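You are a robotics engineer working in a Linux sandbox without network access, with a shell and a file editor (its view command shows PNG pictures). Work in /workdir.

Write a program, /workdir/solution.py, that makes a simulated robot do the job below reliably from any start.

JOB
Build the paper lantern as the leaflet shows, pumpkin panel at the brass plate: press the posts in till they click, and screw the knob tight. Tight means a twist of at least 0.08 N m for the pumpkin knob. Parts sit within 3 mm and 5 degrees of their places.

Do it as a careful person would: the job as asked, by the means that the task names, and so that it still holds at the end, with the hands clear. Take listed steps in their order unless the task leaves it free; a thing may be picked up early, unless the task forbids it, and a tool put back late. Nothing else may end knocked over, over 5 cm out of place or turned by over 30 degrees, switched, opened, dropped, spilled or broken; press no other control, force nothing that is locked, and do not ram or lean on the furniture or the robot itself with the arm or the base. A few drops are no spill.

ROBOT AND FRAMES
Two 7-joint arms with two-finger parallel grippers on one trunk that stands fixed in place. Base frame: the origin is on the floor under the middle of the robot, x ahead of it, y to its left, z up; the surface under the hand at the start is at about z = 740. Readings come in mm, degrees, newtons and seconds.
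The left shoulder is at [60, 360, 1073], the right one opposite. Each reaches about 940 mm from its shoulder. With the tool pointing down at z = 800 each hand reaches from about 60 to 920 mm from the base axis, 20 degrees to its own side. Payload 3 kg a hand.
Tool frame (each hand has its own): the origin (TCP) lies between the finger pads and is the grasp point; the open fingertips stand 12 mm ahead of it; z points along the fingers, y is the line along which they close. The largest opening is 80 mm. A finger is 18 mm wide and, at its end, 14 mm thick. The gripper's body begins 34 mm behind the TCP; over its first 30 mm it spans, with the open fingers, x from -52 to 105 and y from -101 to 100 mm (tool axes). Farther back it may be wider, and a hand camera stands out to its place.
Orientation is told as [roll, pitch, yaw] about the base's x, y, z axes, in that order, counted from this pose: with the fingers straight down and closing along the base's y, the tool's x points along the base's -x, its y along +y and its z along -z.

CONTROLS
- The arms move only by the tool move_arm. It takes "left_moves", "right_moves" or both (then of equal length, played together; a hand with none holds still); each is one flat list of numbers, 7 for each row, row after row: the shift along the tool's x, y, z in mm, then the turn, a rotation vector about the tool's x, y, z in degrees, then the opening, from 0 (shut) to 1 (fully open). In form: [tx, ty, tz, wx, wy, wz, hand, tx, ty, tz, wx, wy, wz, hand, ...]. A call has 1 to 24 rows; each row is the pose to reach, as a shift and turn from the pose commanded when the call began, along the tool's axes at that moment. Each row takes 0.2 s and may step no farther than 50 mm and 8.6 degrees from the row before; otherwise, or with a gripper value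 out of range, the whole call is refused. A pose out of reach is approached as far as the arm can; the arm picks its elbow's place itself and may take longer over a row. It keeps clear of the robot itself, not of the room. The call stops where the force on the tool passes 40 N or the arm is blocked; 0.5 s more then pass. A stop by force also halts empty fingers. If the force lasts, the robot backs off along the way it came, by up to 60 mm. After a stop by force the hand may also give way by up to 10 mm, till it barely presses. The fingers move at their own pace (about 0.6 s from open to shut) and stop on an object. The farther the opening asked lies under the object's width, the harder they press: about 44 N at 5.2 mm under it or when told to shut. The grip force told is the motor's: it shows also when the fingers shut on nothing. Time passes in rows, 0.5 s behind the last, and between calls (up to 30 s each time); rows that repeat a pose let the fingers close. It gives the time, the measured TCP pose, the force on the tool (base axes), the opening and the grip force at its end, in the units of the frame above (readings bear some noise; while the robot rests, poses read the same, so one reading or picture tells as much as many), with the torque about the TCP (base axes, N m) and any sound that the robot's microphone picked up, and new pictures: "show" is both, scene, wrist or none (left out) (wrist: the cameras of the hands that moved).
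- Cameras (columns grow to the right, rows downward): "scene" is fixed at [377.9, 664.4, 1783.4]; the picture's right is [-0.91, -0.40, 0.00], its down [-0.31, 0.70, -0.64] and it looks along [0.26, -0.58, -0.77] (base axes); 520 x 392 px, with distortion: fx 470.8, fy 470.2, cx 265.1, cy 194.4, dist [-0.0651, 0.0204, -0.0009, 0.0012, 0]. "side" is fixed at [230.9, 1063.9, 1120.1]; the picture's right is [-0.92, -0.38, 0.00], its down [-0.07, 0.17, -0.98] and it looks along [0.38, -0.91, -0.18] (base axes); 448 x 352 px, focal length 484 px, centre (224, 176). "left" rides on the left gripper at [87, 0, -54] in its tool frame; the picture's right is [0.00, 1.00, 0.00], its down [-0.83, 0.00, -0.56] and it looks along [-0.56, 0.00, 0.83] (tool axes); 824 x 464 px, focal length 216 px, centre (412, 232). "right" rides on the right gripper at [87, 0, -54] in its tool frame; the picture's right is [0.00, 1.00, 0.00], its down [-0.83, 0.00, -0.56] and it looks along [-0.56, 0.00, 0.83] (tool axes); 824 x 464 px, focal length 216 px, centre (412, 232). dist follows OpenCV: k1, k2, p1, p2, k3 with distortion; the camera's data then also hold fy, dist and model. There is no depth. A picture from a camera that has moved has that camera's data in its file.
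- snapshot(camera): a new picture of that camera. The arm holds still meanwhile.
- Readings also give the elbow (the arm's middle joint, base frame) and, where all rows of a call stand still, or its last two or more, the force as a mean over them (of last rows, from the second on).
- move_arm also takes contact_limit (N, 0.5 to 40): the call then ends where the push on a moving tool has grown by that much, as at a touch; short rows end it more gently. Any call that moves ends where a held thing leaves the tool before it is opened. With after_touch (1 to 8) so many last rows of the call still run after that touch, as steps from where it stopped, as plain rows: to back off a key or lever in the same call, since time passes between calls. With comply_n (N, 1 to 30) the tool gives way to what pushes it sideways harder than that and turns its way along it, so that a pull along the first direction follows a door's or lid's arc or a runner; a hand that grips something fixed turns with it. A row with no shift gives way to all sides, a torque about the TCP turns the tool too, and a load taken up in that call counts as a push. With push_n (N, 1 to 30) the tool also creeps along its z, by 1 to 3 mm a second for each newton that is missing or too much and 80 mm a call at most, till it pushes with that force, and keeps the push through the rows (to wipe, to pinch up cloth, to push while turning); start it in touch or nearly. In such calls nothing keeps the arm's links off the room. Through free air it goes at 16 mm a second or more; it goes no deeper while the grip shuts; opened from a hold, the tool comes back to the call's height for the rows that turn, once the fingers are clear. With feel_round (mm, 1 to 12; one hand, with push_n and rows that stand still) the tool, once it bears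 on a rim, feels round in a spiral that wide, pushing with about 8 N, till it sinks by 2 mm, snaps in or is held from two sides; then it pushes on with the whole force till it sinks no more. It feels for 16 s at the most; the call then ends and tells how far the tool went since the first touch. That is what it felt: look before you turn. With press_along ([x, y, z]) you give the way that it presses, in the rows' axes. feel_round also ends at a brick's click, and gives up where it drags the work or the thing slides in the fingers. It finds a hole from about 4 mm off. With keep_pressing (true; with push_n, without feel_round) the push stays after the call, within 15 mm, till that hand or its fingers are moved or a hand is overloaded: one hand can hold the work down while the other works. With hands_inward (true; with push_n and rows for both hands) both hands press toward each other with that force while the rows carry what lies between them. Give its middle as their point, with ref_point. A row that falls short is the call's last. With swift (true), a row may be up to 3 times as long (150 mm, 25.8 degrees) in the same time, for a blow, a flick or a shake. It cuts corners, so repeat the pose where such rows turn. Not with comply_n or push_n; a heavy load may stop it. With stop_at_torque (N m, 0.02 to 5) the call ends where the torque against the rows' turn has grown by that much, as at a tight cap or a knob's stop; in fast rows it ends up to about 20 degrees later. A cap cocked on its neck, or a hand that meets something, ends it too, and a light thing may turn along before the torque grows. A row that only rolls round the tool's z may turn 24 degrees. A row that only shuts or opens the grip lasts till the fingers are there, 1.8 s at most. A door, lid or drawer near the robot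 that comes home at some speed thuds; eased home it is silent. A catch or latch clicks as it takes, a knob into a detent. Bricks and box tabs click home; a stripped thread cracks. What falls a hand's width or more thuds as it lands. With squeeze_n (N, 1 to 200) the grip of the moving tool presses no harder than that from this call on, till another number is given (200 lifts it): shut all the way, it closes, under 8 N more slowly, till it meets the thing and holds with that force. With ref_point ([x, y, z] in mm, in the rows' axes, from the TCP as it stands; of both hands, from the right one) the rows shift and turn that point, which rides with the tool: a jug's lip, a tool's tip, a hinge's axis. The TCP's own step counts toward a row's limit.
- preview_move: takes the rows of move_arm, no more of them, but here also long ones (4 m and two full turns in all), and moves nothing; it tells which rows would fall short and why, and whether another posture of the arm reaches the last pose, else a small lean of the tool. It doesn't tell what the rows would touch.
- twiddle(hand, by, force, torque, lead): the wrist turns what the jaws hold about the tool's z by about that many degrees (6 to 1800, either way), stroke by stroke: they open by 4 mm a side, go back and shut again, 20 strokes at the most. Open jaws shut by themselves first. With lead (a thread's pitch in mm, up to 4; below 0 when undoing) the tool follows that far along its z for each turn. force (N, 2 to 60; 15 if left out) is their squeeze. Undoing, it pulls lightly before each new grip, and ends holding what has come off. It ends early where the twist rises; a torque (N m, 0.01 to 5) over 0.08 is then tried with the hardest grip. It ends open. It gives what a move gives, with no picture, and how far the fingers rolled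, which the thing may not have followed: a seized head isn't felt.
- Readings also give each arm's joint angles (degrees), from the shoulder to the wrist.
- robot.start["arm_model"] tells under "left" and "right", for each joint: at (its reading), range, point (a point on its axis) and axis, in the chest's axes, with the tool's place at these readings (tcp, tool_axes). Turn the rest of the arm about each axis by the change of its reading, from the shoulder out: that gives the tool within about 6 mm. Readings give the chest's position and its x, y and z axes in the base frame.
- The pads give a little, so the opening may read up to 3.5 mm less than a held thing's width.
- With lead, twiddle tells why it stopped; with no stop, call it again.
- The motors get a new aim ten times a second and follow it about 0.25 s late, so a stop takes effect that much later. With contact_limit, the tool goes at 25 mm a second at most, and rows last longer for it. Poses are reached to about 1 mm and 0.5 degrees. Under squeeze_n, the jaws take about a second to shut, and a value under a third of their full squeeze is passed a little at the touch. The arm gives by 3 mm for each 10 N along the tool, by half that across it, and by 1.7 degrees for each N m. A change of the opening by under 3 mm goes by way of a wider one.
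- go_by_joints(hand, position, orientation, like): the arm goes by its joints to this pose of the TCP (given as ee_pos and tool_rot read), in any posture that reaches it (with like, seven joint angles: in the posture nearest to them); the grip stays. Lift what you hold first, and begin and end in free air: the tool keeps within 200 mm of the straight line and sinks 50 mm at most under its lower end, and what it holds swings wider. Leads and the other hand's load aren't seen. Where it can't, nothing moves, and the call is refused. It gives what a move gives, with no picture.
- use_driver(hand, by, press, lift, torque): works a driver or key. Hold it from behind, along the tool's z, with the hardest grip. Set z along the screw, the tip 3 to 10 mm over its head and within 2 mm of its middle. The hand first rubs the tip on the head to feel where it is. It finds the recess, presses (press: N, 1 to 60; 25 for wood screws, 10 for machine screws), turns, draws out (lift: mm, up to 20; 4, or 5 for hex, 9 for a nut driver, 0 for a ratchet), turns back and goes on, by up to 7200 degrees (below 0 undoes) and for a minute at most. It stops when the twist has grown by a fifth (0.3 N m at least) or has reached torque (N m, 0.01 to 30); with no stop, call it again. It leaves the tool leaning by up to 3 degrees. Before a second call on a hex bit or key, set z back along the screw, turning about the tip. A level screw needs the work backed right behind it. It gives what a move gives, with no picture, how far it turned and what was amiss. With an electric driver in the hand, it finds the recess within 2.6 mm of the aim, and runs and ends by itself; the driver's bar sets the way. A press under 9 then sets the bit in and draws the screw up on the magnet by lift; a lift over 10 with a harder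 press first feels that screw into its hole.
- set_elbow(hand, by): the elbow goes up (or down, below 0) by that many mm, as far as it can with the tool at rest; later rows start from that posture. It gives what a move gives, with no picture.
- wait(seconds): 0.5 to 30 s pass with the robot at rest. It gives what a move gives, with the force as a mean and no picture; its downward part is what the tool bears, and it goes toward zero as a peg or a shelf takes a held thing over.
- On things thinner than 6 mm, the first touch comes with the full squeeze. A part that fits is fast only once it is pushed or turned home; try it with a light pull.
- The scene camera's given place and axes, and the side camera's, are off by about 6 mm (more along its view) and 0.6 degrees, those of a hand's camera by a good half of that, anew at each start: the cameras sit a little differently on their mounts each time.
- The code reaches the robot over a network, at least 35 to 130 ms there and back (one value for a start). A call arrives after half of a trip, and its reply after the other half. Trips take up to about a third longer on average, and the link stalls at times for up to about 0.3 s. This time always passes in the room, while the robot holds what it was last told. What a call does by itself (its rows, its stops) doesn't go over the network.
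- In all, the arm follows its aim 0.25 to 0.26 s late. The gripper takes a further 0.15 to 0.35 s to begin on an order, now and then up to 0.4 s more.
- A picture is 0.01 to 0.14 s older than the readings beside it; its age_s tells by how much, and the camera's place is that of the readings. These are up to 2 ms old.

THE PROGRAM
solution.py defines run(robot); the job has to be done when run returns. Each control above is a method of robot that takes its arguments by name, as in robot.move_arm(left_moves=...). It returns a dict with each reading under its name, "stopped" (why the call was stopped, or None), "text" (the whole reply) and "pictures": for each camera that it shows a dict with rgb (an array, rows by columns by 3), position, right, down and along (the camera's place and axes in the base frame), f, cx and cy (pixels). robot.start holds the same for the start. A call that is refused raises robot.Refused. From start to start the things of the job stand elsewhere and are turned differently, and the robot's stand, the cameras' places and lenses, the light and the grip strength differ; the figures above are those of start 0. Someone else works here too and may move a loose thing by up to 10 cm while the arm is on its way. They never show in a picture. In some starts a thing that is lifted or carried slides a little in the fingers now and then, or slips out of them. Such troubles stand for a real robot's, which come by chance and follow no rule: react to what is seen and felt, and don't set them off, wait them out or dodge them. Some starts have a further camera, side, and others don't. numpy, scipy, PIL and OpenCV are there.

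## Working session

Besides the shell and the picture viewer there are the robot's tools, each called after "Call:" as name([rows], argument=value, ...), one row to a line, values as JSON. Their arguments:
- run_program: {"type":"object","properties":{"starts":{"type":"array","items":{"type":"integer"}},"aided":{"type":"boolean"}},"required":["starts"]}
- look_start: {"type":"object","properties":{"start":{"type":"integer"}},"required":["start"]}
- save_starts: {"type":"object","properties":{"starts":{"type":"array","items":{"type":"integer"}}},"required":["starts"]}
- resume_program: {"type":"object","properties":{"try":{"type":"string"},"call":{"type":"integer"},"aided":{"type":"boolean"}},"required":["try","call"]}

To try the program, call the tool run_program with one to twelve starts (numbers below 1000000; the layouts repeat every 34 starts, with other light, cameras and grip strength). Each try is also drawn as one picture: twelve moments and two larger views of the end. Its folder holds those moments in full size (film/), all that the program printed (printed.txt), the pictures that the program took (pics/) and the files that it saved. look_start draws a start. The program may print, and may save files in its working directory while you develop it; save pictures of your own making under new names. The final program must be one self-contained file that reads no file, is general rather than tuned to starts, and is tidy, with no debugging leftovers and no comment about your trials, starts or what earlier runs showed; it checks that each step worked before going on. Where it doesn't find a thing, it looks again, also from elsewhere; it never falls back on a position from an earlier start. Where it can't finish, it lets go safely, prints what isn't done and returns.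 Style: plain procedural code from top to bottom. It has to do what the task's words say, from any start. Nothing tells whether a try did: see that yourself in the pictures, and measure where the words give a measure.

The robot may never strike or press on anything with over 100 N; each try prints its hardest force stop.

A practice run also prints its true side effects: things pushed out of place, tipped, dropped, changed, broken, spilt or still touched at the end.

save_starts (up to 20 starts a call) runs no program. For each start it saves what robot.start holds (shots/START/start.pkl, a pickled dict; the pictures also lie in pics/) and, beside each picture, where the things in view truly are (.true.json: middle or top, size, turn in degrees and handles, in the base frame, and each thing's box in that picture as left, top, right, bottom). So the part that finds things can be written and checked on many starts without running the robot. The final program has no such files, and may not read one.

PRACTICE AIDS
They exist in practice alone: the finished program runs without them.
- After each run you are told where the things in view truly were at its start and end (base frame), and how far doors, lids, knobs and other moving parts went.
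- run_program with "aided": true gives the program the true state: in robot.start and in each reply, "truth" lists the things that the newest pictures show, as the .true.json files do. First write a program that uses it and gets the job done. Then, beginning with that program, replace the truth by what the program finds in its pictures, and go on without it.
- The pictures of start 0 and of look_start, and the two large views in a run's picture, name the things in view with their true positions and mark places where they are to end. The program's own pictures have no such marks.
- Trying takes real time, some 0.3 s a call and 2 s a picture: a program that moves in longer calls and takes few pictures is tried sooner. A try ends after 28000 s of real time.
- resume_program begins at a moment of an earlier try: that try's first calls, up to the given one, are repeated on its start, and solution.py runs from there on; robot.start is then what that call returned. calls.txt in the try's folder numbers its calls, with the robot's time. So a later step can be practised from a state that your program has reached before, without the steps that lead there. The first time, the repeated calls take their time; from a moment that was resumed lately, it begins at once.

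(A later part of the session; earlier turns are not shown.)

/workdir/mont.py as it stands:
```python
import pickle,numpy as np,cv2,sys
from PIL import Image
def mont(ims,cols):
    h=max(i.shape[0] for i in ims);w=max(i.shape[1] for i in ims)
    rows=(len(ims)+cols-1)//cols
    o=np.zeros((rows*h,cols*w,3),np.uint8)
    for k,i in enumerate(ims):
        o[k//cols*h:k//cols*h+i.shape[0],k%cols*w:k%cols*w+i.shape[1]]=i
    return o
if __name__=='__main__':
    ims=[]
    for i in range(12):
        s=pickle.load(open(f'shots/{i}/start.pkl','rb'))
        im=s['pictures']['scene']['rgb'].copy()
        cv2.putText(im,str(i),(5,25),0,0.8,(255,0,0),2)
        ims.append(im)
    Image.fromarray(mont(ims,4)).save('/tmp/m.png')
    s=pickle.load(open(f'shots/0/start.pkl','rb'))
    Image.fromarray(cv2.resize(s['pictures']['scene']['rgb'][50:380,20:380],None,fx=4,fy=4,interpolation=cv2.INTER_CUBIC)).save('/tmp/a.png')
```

View /tmp/a.png

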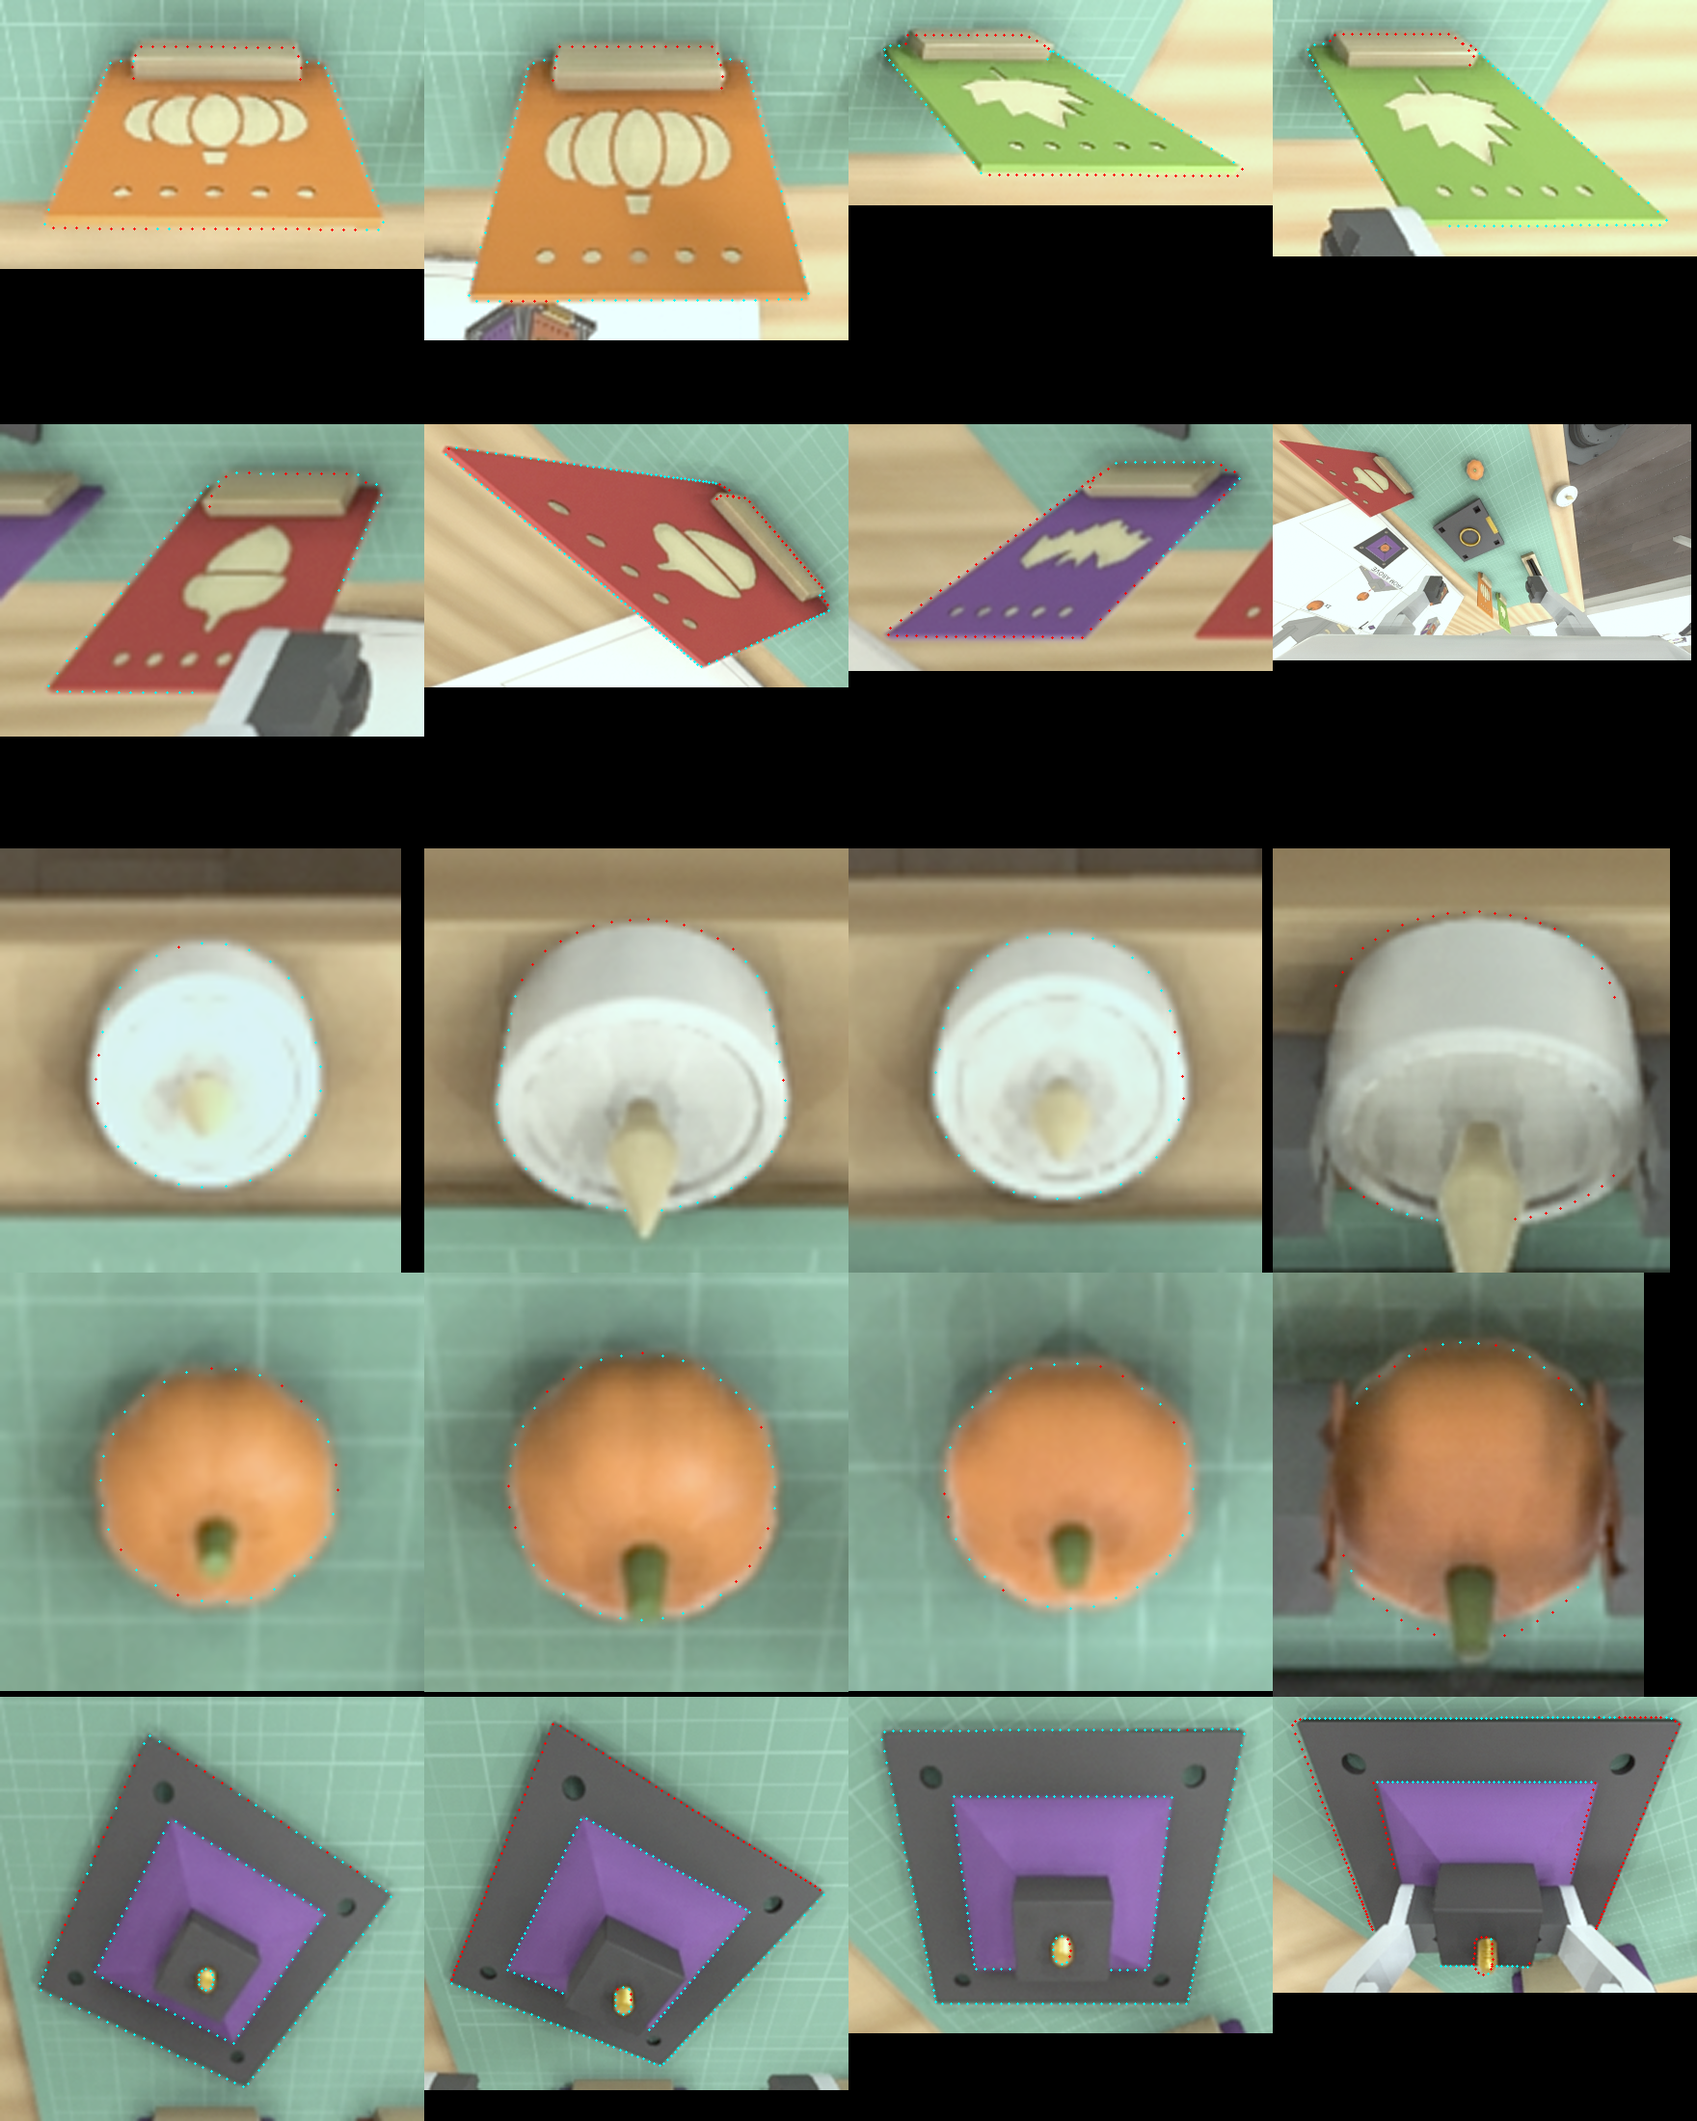

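```bash
cd /workdir; ls; ls src dev runs; cat src/a_geometry.py src/b_kit.py
```

```text
dev
mont.py
pics
runs
shots
solution.py
src
start0
tab.py
dev:
cal0.pkl
e1.py
e2.py
e3.py
e4.py
e5.py
e6.py
e7.py
e8.py
e9.py
fit0.py
lib0.py
lib1.py
m1.py
m2.py
m3.py
off.py
t1.py
t2.py
t3.py
v.py
z.py

runs:
003_start0
004_start0
005_start0
006_start0
007_start0
008_start0
009_start0
010_start0
011_start0
012_start0

src:
a_geometry.py
b_kit.py
c_vision.py
"""Builds the paper lantern: posts, tea light, four panels, roof and knob.

Every part is modelled as a few convex pieces. The same pieces serve to find the part in
the hand cameras' pictures, to measure its pose by its edges, and to keep the hands clear.
Lengths are in mm, angles in degrees, and poses are 4 x 4 matrices in the base frame.
"""
import itertools

import cv2
import numpy as np
from scipy.ndimage import gaussian_filter1d, map_coordinates
from scipy.spatial import ConvexHull
from scipy.spatial.transform import Rotation


# ---------------------------------------------------------------- poses

def pose(position=(0, 0, 0), turn=(0, 0, 0)):
    """The pose with this position and this rotation vector."""
    matrix = np.eye(4)
    matrix[:3, :3] = Rotation.from_rotvec(turn, degrees=True).as_matrix()
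    matrix[:3, 3] = position
    return matrix


def upright(x, y, z, yaw=0.0):
    return pose((x, y, z), (0, 0, yaw))


def shifted(matrix, x=0.0, y=0.0, z=0.0):
    return pose((x, y, z)) @ matrix


def turn_of(matrix):
    return Rotation.from_matrix(matrix[:3, :3]).as_rotvec(degrees=True)


def yaw_of(matrix):
    return np.degrees(np.arctan2(-matrix[0, 1], matrix[1, 1]))


def lean_of(matrix):
    return np.degrees(np.arccos(min(1.0, abs(matrix[2, 2]))))


def apart(a, b):
    """The level distance between two poses."""
    return np.linalg.norm(a[:2, 3] - b[:2, 3])


def carried(matrix, points):
    return np.asarray(points, float) @ matrix[:3, :3].T + matrix[:3, 3]


inverse = np.linalg.inv


# ---------------------------------------------------------------- shapes

def piece(points, colour=None, inset=3.0, solid=True):
    """A convex piece. Its colour shows at least inset mm deep inside its outline."""
    points = np.array(points, float)
    planes = np.unique(ConvexHull(points).equations.round(5), axis=0) if solid else None
    return {"points": points, "planes": planes, "colour": colour, "inset": inset}


def corners(xs, ys, zs):
    return list(itertools.product(xs, ys, zs))


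def lathed(profile, x=0.0, y=0.0, count=24):
    """Points on a round body, from its (radius, height) pairs."""
    angles = np.linspace(0, 2 * np.pi, count, endpoint=False)
    return [(x + r * np.cos(a), y + r * np.sin(a), z) for r, z in profile for a in angles]


def placed(shape, matrix):
    back = inverse(matrix)
    return [dict(p, points=carried(matrix, p["points"]),
                 planes=None if p["planes"] is None else p["planes"] @ back) for p in shape]


# ---------------------------------------------------------------- the kit and the hand

TABLE_Z = 740.0
MAT_Z = 746.0
MAT_HALF = np.array([150.0, 400.0])
FOOT_TOP = 16.0
SOCKETS = [(47.0, -47.0), (47.0, 47.0), (-47.0, -47.0), (-47.0, 47.0)]
POST_SEAT = 6.0
POST_IN_RACK = 2.0
ROOF_SEAT = 126.0
STUD_TOP = 51.0
KNOB_SEAT = 42.0

# Each shape has its origin in the middle of its underside. The foot's brass plate faces its -x,
# and a panel's front faces its -x.
FOOT = ([piece(lathed([(23.8, 16), (23.8, 22)]), "brass", 1.5, solid=False),
         piece(corners((-62, 62), (-62, 62), (0, 16)), "dark", 4.0),
         piece(corners((-62.5, -52.5), (-22, 22), (16,)) + corners((-62.5,), (-22, 22), (4,)), "brass", solid=False)]
        + [piece(corners((x - 6.35, x + 6.35), (y - 6.35, y + 6.35), (16,)), "hole", 0, solid=False)
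           for x, y in SOCKETS])
POST = [piece(corners((-9, 9), (-9, 9), (10, 119)), "dark", 3.0),
        piece(lathed([(3, 119), (3, 124), (1.3, 128)], count=12), "brass", 2.0)]
PANEL_POINTS = corners((-1.5, 1.5), (-41.5, 41.5), (3, 108)) + corners((-1.5, 1.5), (-38.5, 38.5), (0,))
HOLDER = [piece(corners((-7, 7), (-30, 30), (0, 20)))]
TEA_LIGHT = [piece(lathed([(19, 0), (19, 17)]), "white", 4.0),
             piece(lathed([(2, 17), (4, 26), (0.5, 37)], count=8))]
ROOF = ([piece(corners((-40, 40), (-40, 40), (4,)) + corners((-16.5, 16.5), (-16.5, 16.5), (21,)), "purple", 4.0),
         piece(corners((-62, 62), (-62, 62), (0, 4)), "dark", 4.0),
         piece(corners((-16.5, 16.5), (-16.5, 16.5), (21, 39))),
         piece(lathed([(3, 39), (3, 49), (2, 51)], count=12), "brass", 0)])
KNOB = [piece(lathed([(14.2 * np.cos(a), 10.5 + 10.5 * np.sin(a)) for a in np.radians(range(-75, 90, 25))], count=16),
              "orange", 4.0),
        piece(lathed([(2.5, 20), (2, 28)], count=6))]

HAND_BODY = [piece(corners((-19, 19), (-101, 101), (-34,)) + corners((-31, 31), (-103, 103), (-95, -105))),
             piece(corners((-53, -28), (-15, 15), (-43, -79))),
             piece(corners((72, 108), (-15, 15), (-47, -81))),
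             piece(corners((75,), (-5, 5), (-64, -74)) + corners((28,), (-5, 5), (-85, -95))),
             piece(lathed([(45, -105), (45, -200)], count=12))]


def gripper_shape(opening):
    shape = list(HAND_BODY)
    for side in (-1, 1):
        near = opening / 2
        shape.append(piece(corners((-9, 9), (side * near, side * (near + 15)), (12.4, -10))))
        shape.append(piece(corners((-9, 9), (side * (near + 7), side * (near + 15)), (-8,))
                           + corners((-11, 11), (side * (near + 14), side * (near + 30)), (-26, -34))))
    return shape
```

```bash
cd /workdir; cat src/c_vision.py; cat dev/off.py; cat dev/lib1.py
```

```text
# ---------------------------------------------------------------- seeing

# Where a hand camera sits by design: its right, down and viewing axes and its place, in the tool frame.
CAMERA_PITCH = np.radians(34.25)
CAMERA_MOUNT = np.array([[0, -np.cos(CAMERA_PITCH), -np.sin(CAMERA_PITCH), 87],
                         [1, 0, 0, 0],
                         [0, -np.sin(CAMERA_PITCH), np.cos(CAMERA_PITCH), -54],
                         [0, 0, 0, 1]])
MAT_RGB = np.array([125.0, 180.0, 152.0])
# For each colour: weights on red, green and blue that grow toward the inside of such a piece.
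CONTRAST = {"dark": (-0.33, -0.34, -0.33), "hole": (-0.66, -0.68, -0.66), "brass": (0.7, 0.3, -1.0),
            "purple": (0.2, -1.0, 0.8), "white": (0.3, 0.0, 0.7), "orange": (1.0, -0.4, -0.6),
            "red": (0.6, -0.8, -0.2), "green": (0.0, 0.8, -1.0), "mat": (-1.0, 0.7, 0.3)}

mounts = {"left": CAMERA_MOUNT.copy(), "right": CAMERA_MOUNT.copy()}
gains = {}


def white_balance(rgb):
    """The gain on each channel that gives the cutting mat its known colour."""
    r, g, b = rgb.reshape(-1, 3).astype(float).T
    greenish = (g > 1.15 * r) & (b > 0.65 * g) & (b < 1.15 * g) & (g > 50) & (g < 250)
    if greenish.sum() < 3000:
        return None
    return MAT_RGB / np.median(np.c_[r, g, b][greenish], axis=0)


def colour_masks(rgb):
    hue, sat, val = cv2.split(cv2.cvtColor(cv2.GaussianBlur(rgb, (0, 0), 0.7), cv2.COLOR_RGB2HSV))
    return {"dark": (val < 115) & (sat < 0.3 + 8 / (val + 1)),
            "brass": (hue > 30) & (hue < 62) & (sat > 0.42),
            "purple": (hue > 250) & (hue < 305) & (sat > 0.33),
            "white": (sat < 0.17) & (val > 135),
            "orange": (hue > 10) & (hue < 34) & (sat > 0.56),
            "red": ((hue > 340) | (hue < 10)) & (sat > 0.5),
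            "green": (hue > 66) & (hue < 112) & (sat > 0.42),
            "mat": (hue > 120) & (hue < 185) & (sat > 0.14)}


def make_view(hand, picture, tool, opening):
    gain = white_balance(picture["rgb"])
    if gain is not None:
        gains[hand] = gain
    rgb = (picture["rgb"] * gains.get(hand, np.ones(3))).astype(np.float32)
    return {"hand": hand, "tool": tool, "rgb": rgb, "masks": colour_masks(rgb), "f": picture["f"],
            "centre": np.array([picture["cx"], picture["cy"]]) - 0.5,
            "fingers": placed(gripper_shape(opening), tool)}


def camera_of(view):
    return view["tool"] @ mounts[view["hand"]]


def project(view, points, camera=None):
    local = carried(inverse(camera_of(view) if camera is None else camera), points)
    return local[..., :2] / np.maximum(local[..., 2:], 1e-3) * view["f"] + view["centre"]


def in_picture(view, pixels, border=4):
    height, width = view["rgb"].shape[:2]
    return np.all((pixels > border) & (pixels < np.array([width, height]) - 1 - border), axis=-1)


def blocked(eye, points, pieces, margin):
    """Which of the points lie behind one of the pieces, each grown by the margin."""
    result = np.zeros(len(points), bool)
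    for p in pieces:
        if p["planes"] is None:
            continue
        normals, offsets = p["planes"][:, :3], p["planes"][:, 3] - margin
        start = normals @ eye + offsets
        facing = start > 0
        if facing.any():
            end = points @ normals.T + offsets
            near = np.flatnonzero((end[:, facing] < 0).all(axis=1))
            if len(near):
                crossing = start / (start - end[near] + 1e-12)
                leave = np.where((end[near] > 0) & ~facing, crossing, 1.0).min(axis=1)
                result[near] |= crossing[:, facing].max(axis=1) < leave
    return result


def outlines(view, shape, others, spacing=4.0):
    """The visible outline of each coloured piece: (piece, points, outward normals in the
    picture, outward steps of 1 mm in space)."""
    camera = camera_of(view)
    eye = camera[:3, 3]
    found = []
    for p in shape:
        if p["colour"] is None or ((p["points"] - eye) @ camera[:3, 2]).min() < 10:
            continue
        pixels = project(view, p["points"])
        order = cv2.convexHull(pixels.astype(np.float32), returnPoints=False)[:, 0]
        ring, flat = p["points"][order], pixels[order]
        sides = np.roll(flat, -1, axis=0) - flat
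        lengths = np.linalg.norm(sides, axis=1) + 1e-9
        ends = np.cumsum(lengths)
        along = np.linspace(0, ends[-1], int(np.clip(ends[-1] / spacing, 12, 240)), endpoint=False) + 0.5
        side = np.minimum(np.searchsorted(ends, along), len(ends) - 1)
        part = (1 - (ends[side] - along) / lengths[side])[:, None]
        points = ring[side] * (1 - part) + np.roll(ring, -1, axis=0)[side] * part
        normals = np.c_[sides[side, 1], -sides[side, 0]] / lengths[side, None]
        outward = normals @ camera[:3, :2].T
        keep = in_picture(view, project(view, points)) & ~blocked(eye, points, view["fingers"], 1.5)
        keep &= ~blocked(eye, points, shape, -0.3) & ~blocked(eye, points, others, 0.5)
        alike = [q for q in shape + others if q["colour"] == p["colour"] and q is not p]
        keep &= ~blocked(eye, eye + 3 * (points + 1.5 * outward - eye), alike, 0.0)
        if keep.any():
            found.append((p, points[keep], normals[keep], outward[keep]))
    return found


def colour_at(view, colour, points):
    pixels = project(view, points)
    inside = in_picture(view, pixels, 0)
    columns, rows = np.moveaxis(np.where(inside[..., None], pixels, 0).round().astype(int), -1, 0)
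    return view["masks"][colour][rows, columns] & inside


def match(view, shape, others, shifts):
    """For each shift of the shape, how much of its outline parts its colour from another."""
    total, weight = np.zeros(len(shifts)), 0.0
    for p, points, _, outward in outlines(view, shape, others, spacing=7.0):
        if p["inset"] > 0:
            inner = colour_at(view, p["colour"], points - p["inset"] * outward + shifts[:, None])
            outer = colour_at(view, p["colour"], points + 4.5 * outward + shifts[:, None])
            share = np.sqrt(len(points))
            total += share * (inner & ~outer).mean(axis=1)
            weight += share
    return total / max(weight, 4.0)


def search(view, shape, others, centre, span, yaws, tile=60.0, step=3.0):
    """Likely poses of the shape within span of the centre pose, as (score, pose), the best first."""
    offsets = np.arange(-tile / 2, tile / 2, step)
    shifts = np.array([(x, y, 0.0) for x in offsets for y in offsets])
    counts = np.ceil(np.asarray(span) / tile - 0.5).astype(int)
    key = max(shape, key=lambda p: p["colour"] not in (None, "dark", "hole"))
    found = []
    for i, j in itertools.product(*(range(-n, n + 1) for n in counts)):
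        middle = shifted(centre, i * tile, j * tile)
        if not colour_at(view, key["colour"], carried(middle, key["points"])[:, None] + shifts[::3]).any():
            continue
        for yaw in yaws:
            start = middle @ upright(0, 0, 0, yaw)
            scores = match(view, placed(shape, start), others, shifts)
            best = shifts[scores >= scores.max() - 0.02]
            found.append((scores.max(), shifted(start, *np.median(best, axis=0))))
    return sorted(found, key=lambda item: -item[0])


def edges_near(view, colour, pixels, normals, reach):
    """The nearest edge of this colour along each normal: (offsets in pixels, contrasts)."""
    key = "contrast " + colour
    if key not in view:
        view[key] = view["rgb"] @ np.array(CONTRAST[colour], np.float32)
    steps = np.arange(-reach - 2, reach + 2.01, 0.25)
    tangents = np.c_[-normals[:, 1], normals[:, 0]]
    profile = 0
    for aside in (-1.0, 0.0, 1.0):
        line = pixels[:, None] + normals[:, None] * steps[:, None] + aside * tangents[:, None]
        profile = profile + map_coordinates(view[key], [line[..., 1], line[..., 0]], order=1, mode="nearest") / 3
    slope = -8 * gaussian_filter1d(profile, 2.4, axis=1, order=1, mode="nearest")
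    peaks = (slope[:, 1:-1] >= slope[:, :-2]) & (slope[:, 1:-1] > slope[:, 2:]) & (abs(steps[1:-1]) <= reach)
    merit = np.where(peaks, slope[:, 1:-1] * np.exp(-0.5 * (steps[1:-1] / reach) ** 2), 0)
    best, rows = merit.argmax(axis=1) + 1, np.arange(len(pixels))
    before, top, after = slope[rows, best - 1], slope[rows, best], slope[rows, best + 1]
    fraction = np.clip(0.5 * (before - after) / np.minimum(before - 2 * top + after, -1e-6), -1, 1)
    return steps[best] + 0.25 * fraction, np.where(merit.max(axis=1) > 0, top, 0)


def refine(views, shape, others, start, spread, reaches=(5, 3, 2, 1.5), calibrate=False):
    """Fits the shape's edges to the views, from the start pose. The spread tells how far the pose
    may be off: shifts along and turns about its own axes. With calibrate, the camera's mount is
    fitted too. Returns the pose and the share of the outline that fits."""
    hand = views[0]["hand"]
    mount = mounts[hand]
    spread = np.r_[spread, (4, 4, 4, 0.6, 0.6, 0.6) if calibrate else np.zeros(6)]
    free = np.flatnonzero(spread)
    change = np.zeros(12)

    def misses(values):
        where, seat = start @ pose(values[:3], values[3:6]), mount @ pose(values[6:9], values[9:])
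        return np.concatenate([((project(view, carried(where, points), view["tool"] @ seat) - seen) * normals).sum(1)
                               for view, points, normals, seen, _ in marks])

    share = 0.0
    for reach in reaches:
        where = start @ pose(change[:3], change[3:6])
        marks = []
        for view in views:
            for p, points, normals, _ in outlines(view, placed(shape, where), others):
                pixels = project(view, points)
                offsets, contrast = edges_near(view, p["colour"], pixels, normals, reach)
                marks.append((view, carried(inverse(where), points), normals, pixels + normals * offsets[:, None],
                              np.clip((contrast - 8) / 25, 0, 1)))
        if not marks:
            return start, 0.0
        trust = np.concatenate([mark[4] for mark in marks])
        for _ in range(4):
            miss = misses(change)
            slopes = np.stack([(misses(change + 0.01 * np.eye(12)[i]) - miss) / 0.01 for i in free], axis=1)
            weights = trust / (1 + (miss / (0.3 * reach)) ** 2) ** 2
            prior = 1 / spread[free] ** 2
            change[free] -= np.linalg.solve(slopes.T @ (weights[:, None] * slopes) + np.diag(prior),
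                                            slopes.T @ (weights * miss) + prior * change[free])
        share = np.mean((abs(misses(change)) < 1.0) & (trust > 0))
        mounts[hand] = mount @ pose(change[6:9], change[9:])
    return start @ pose(change[:3], change[3:6]), share
import sys,pickle,numpy as np,cv2
sys.path[:0]=['/workdir','/workdir/dev']
from mont import mont
from PIL import Image
np.set_printoptions(precision=2,suppress=True,linewidth=200)
for f in ('a_geometry','b_kit','c_vision'): exec(open(f'/workdir/src/{f}.py').read())
DOWN=np.diag([-1.,1,-1,1])
def tool_of(r,h):
    M=np.eye(4); M[:3,:3]=Rotation.from_euler('xyz',r[h+'_tool_rot'],degrees=True).as_matrix(); M=M@DOWN; M[:3,3]=r[h+'_ee_pos']; return M
def L(n,h):
    p=pickle.load(open(f'/workdir/runs/{n}.pkl','rb')); r=p['reading']
    v=make_view(h,p,tool_of(r,h),r[h+'_width']); v['truth']=p['truth']; return v
def fmt(M): return f"{M[:3,3].round(2)} rot {turn_of(M).round(2)}"
def overlay(v,shape,others=[],sc=4,pad=15,gamma=.7,whole=False,label=None):
    o=outlines(v,shape,others)
    uv=np.vstack([project(v,x[1]) for x in o]) if o else np.array([[0,0],[820,460.]])
    x0,y0=np.maximum(uv.min(0)-pad,0).astype(int);x1,y1=(uv.max(0)+pad).astype(int)
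    if whole: x0,y0,x1,y1=0,0,824,464
    if sc>10: sc=min(8,sc/max(x1-x0,y1-y0))
    im=cv2.resize((255*(np.clip(v['rgb'][y0:y1,x0:x1],0,255)/255.)**gamma).astype(np.uint8),None,fx=sc,fy=sc,interpolation=cv2.INTER_CUBIC)
    for p,P,n,_ in o:
        px=project(v,P); off,c=edges_near(v,p['colour'],px,n,1.5)
        for (u,w),a,b in zip(px,off,c): cv2.circle(im,(int((u-x0+.5)*sc),int((w-y0+.5)*sc)),1,(0,255,255) if abs(a)<.6 and b>8 else (255,0,0),-1)
    if label: cv2.putText(im,str(label),(5,20),0,0.6,(255,0,255),2)
    return im
def show(ims,cols,f='/tmp/a.png'): Image.fromarray(mont(ims,cols)).save(f)
def fitdims(items,x0,free,reaches=(3,2,1.5,1.5),cal=None):
    """items(x)-> list of (view,shape_world,others); finite-difference on the outline points"""
    from scipy.optimize import least_squares
    x=dict(x0)
    for reach in reaches:
        marks=[]
        for k,(v,shape,others) in enumerate(items(x)):
            for p,P,n,_ in outlines(v,shape,others):
                px=project(v,P); off,c=edges_near(v,p['colour'],px,n,reach); ok=c>12
                idx=[i for i,q in enumerate(shape) if q is p][0]
                # express P as blend of two vertices
                V=p['points']; order=cv2.convexHull(project(v,V).astype(np.float32),returnPoints=False)[:,0]
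                A=V[order];B=np.roll(A,-1,0); d=B-A
                t=np.clip(((P[:,None]-A)*d).sum(2)/((d*d).sum(1)+1e-9),0,1); e=np.linalg.norm(A+t[...,None]*d-P[:,None],axis=2); j=e.argmin(1)
                marks.append((k,idx,order[j][ok],np.roll(order,-1)[j][ok],t[np.arange(len(j)),j][ok][:,None],n[ok],(px+n*off[:,None])[ok]))
        def res(val):
            y=dict(x);y.update(zip(free,val)); it=items(y); o=[]
            for k,idx,a,b,t,n,q in marks:
                V=it[k][1][idx]['points']; o.append(((project(it[k][0],V[a]*(1-t)+V[b]*t)-q)*n).sum(1))
            o.append([(y[k]-x0[k])*0.03 for k in free])
            return np.concatenate(o)
        r=least_squares(res,[x[k] for k in free],loss='cauchy',f_scale=reach*.25,diff_step=None,x_scale=1,max_nfev=8); x.update(zip(free,r.x))
    items(x)
    print('n',len(r.fun),'med',np.median(abs(r.fun)).round(3),'inl',(abs(r.fun)<.6).mean().round(2),{k:round(float(x[k]),2) for k in free})
    return x
import numpy as np, pickle, time
from scipy.spatial.transform import Rotation as Rot
R0 = np.diag([-1.0, 1.0, -1.0])
S = {}
def Rz(a): return Rot.from_euler('z',a,degrees=True).as_matrix()
def Ry(a): return Rot.from_euler('y',a,degrees=True).as_matrix()
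def Rx(a): return Rot.from_euler('x',a,degrees=True).as_matrix()
def rot_of(rpy): return Rot.from_euler('xyz', rpy, degrees=True).as_matrix() @ R0
def rv(R): return Rot.from_matrix(R).as_rotvec(degrees=True)
def mat(w): return Rot.from_rotvec(w,degrees=True).as_matrix()
def note(r):
    S['last'] = r
    if 'truth' in r: S['truth']=r['truth']
    for l in r['text'].split('\n'):
        k=l.split(':')[0]
        if 'stops so far' not in l and not (k.startswith(('left_','right_','chest','time_s','left joints','right joints'))) and not l.startswith('stopped'): print('      >>',l[:300])
    return r
def pose(h):
    r = S['last']
    return np.array(r[h+'_ee_pos'], float), rot_of(r[h+'_tool_rot'])
def begin(robot):
    S['robot'] = robot; note(robot.start)
    S['grip'] = {h: min(1.0, robot.start[h+'_width']/80) for h in ('left','right')}
    S['cmd']={h:pose(h) for h in ('left','right')}; S['n']={'left':1,'right':1}
def resync(h,keep=False):
    S['cmd'][h]=(pose(h)[0],S['cmd'][h][1] if keep else pose(h)[1]); S['n'][h]=1
def move(h, p=None, R=None, grip=None, step=45.0, turn=8.0, hold=0, free=True, **kw):
    if grip is not None: S['grip'][h] = grip
    p0,Ra=S['cmd'][h]
    pt = p0 if p is None else np.array(p, float)
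    Rt = Ra if R is None else R
    while True:
        p0, Ra = S['cmd'][h]
        d = Ra.T @ (pt - p0); w = rv(Ra.T @ Rt)
        n = max(1, int(np.ceil(max(np.linalg.norm(d)/step, np.linalg.norm(w)/turn))))
        m = min(n, 24 - hold)
        rows = []
        for k in list(range(1, m+1)) + [m]*hold:
            rows += list(d*k/n) + list(w*k/n) + [S['grip'][h]]
        r = note(S['robot'].move_arm(**{h+'_moves': [float(v) for v in rows]}, **kw))
        pc,Rc=p0+Ra@d*m/n,Ra@mat(w*m/n)
        pm,Rm=pose(h)
        if r['stopped'] or 'push_n' in kw:
            resync(h,np.linalg.norm(w)<1); return r
        if 'out of reach' in r['text']:
            resync(h); return r
        if np.linalg.norm(pm-pc)>2 and free: print('   OFF',(pm-pc).round(1))
        if free and np.linalg.norm(pm-pc)<2.5:
            S['n'][h]+=1; g=max(0.15,1/S['n'][h]); pc=pc+g*(pm-pc); Rc=mat(g*rv(Rm@Rc.T))@Rc
        S['cmd'][h]=(pc,Rc)
        if m == n: return r
def brief(tag, r, h):
    print(tag, 't', r['time_s'], r[h+'_ee_pos'], r[h+'_tool_rot'], 'F', r[h+'_ft_force'], 'T', r[h+'_ft_torque'], 'w', r[h+'_width'], r[h+'_finger_force'], 'stop', r['stopped'])
def snap(h, name):
    r = S['robot'].snapshot(camera=h)
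    d = dict(r['pictures'][h]); d['truth'] = r.get('truth'); d['reading'] = {k: v for k, v in S['last'].items() if k not in ('pictures',)}
    S['truth']=r.get('truth')
    pickle.dump(d, open(name+'.pkl', 'wb'))
    return d
def truth(name):
    return [(t['centre'],t['yaw'],t['tilt'],t['foot_top_z']) for t in S['truth'] if name in t['name']]
def wait(h,t=0.5,tag='w'):
    r=note(S['robot'].wait(seconds=t)); brief(tag,r,h); return r

def T(yaw,tilt=0): return Rz(yaw)@Ry(-tilt)@R0
def footpose(h):
    c,yaw,_,_=truth('foot')[0]; return np.array([c[0],c[1],762.]),yaw+90
```

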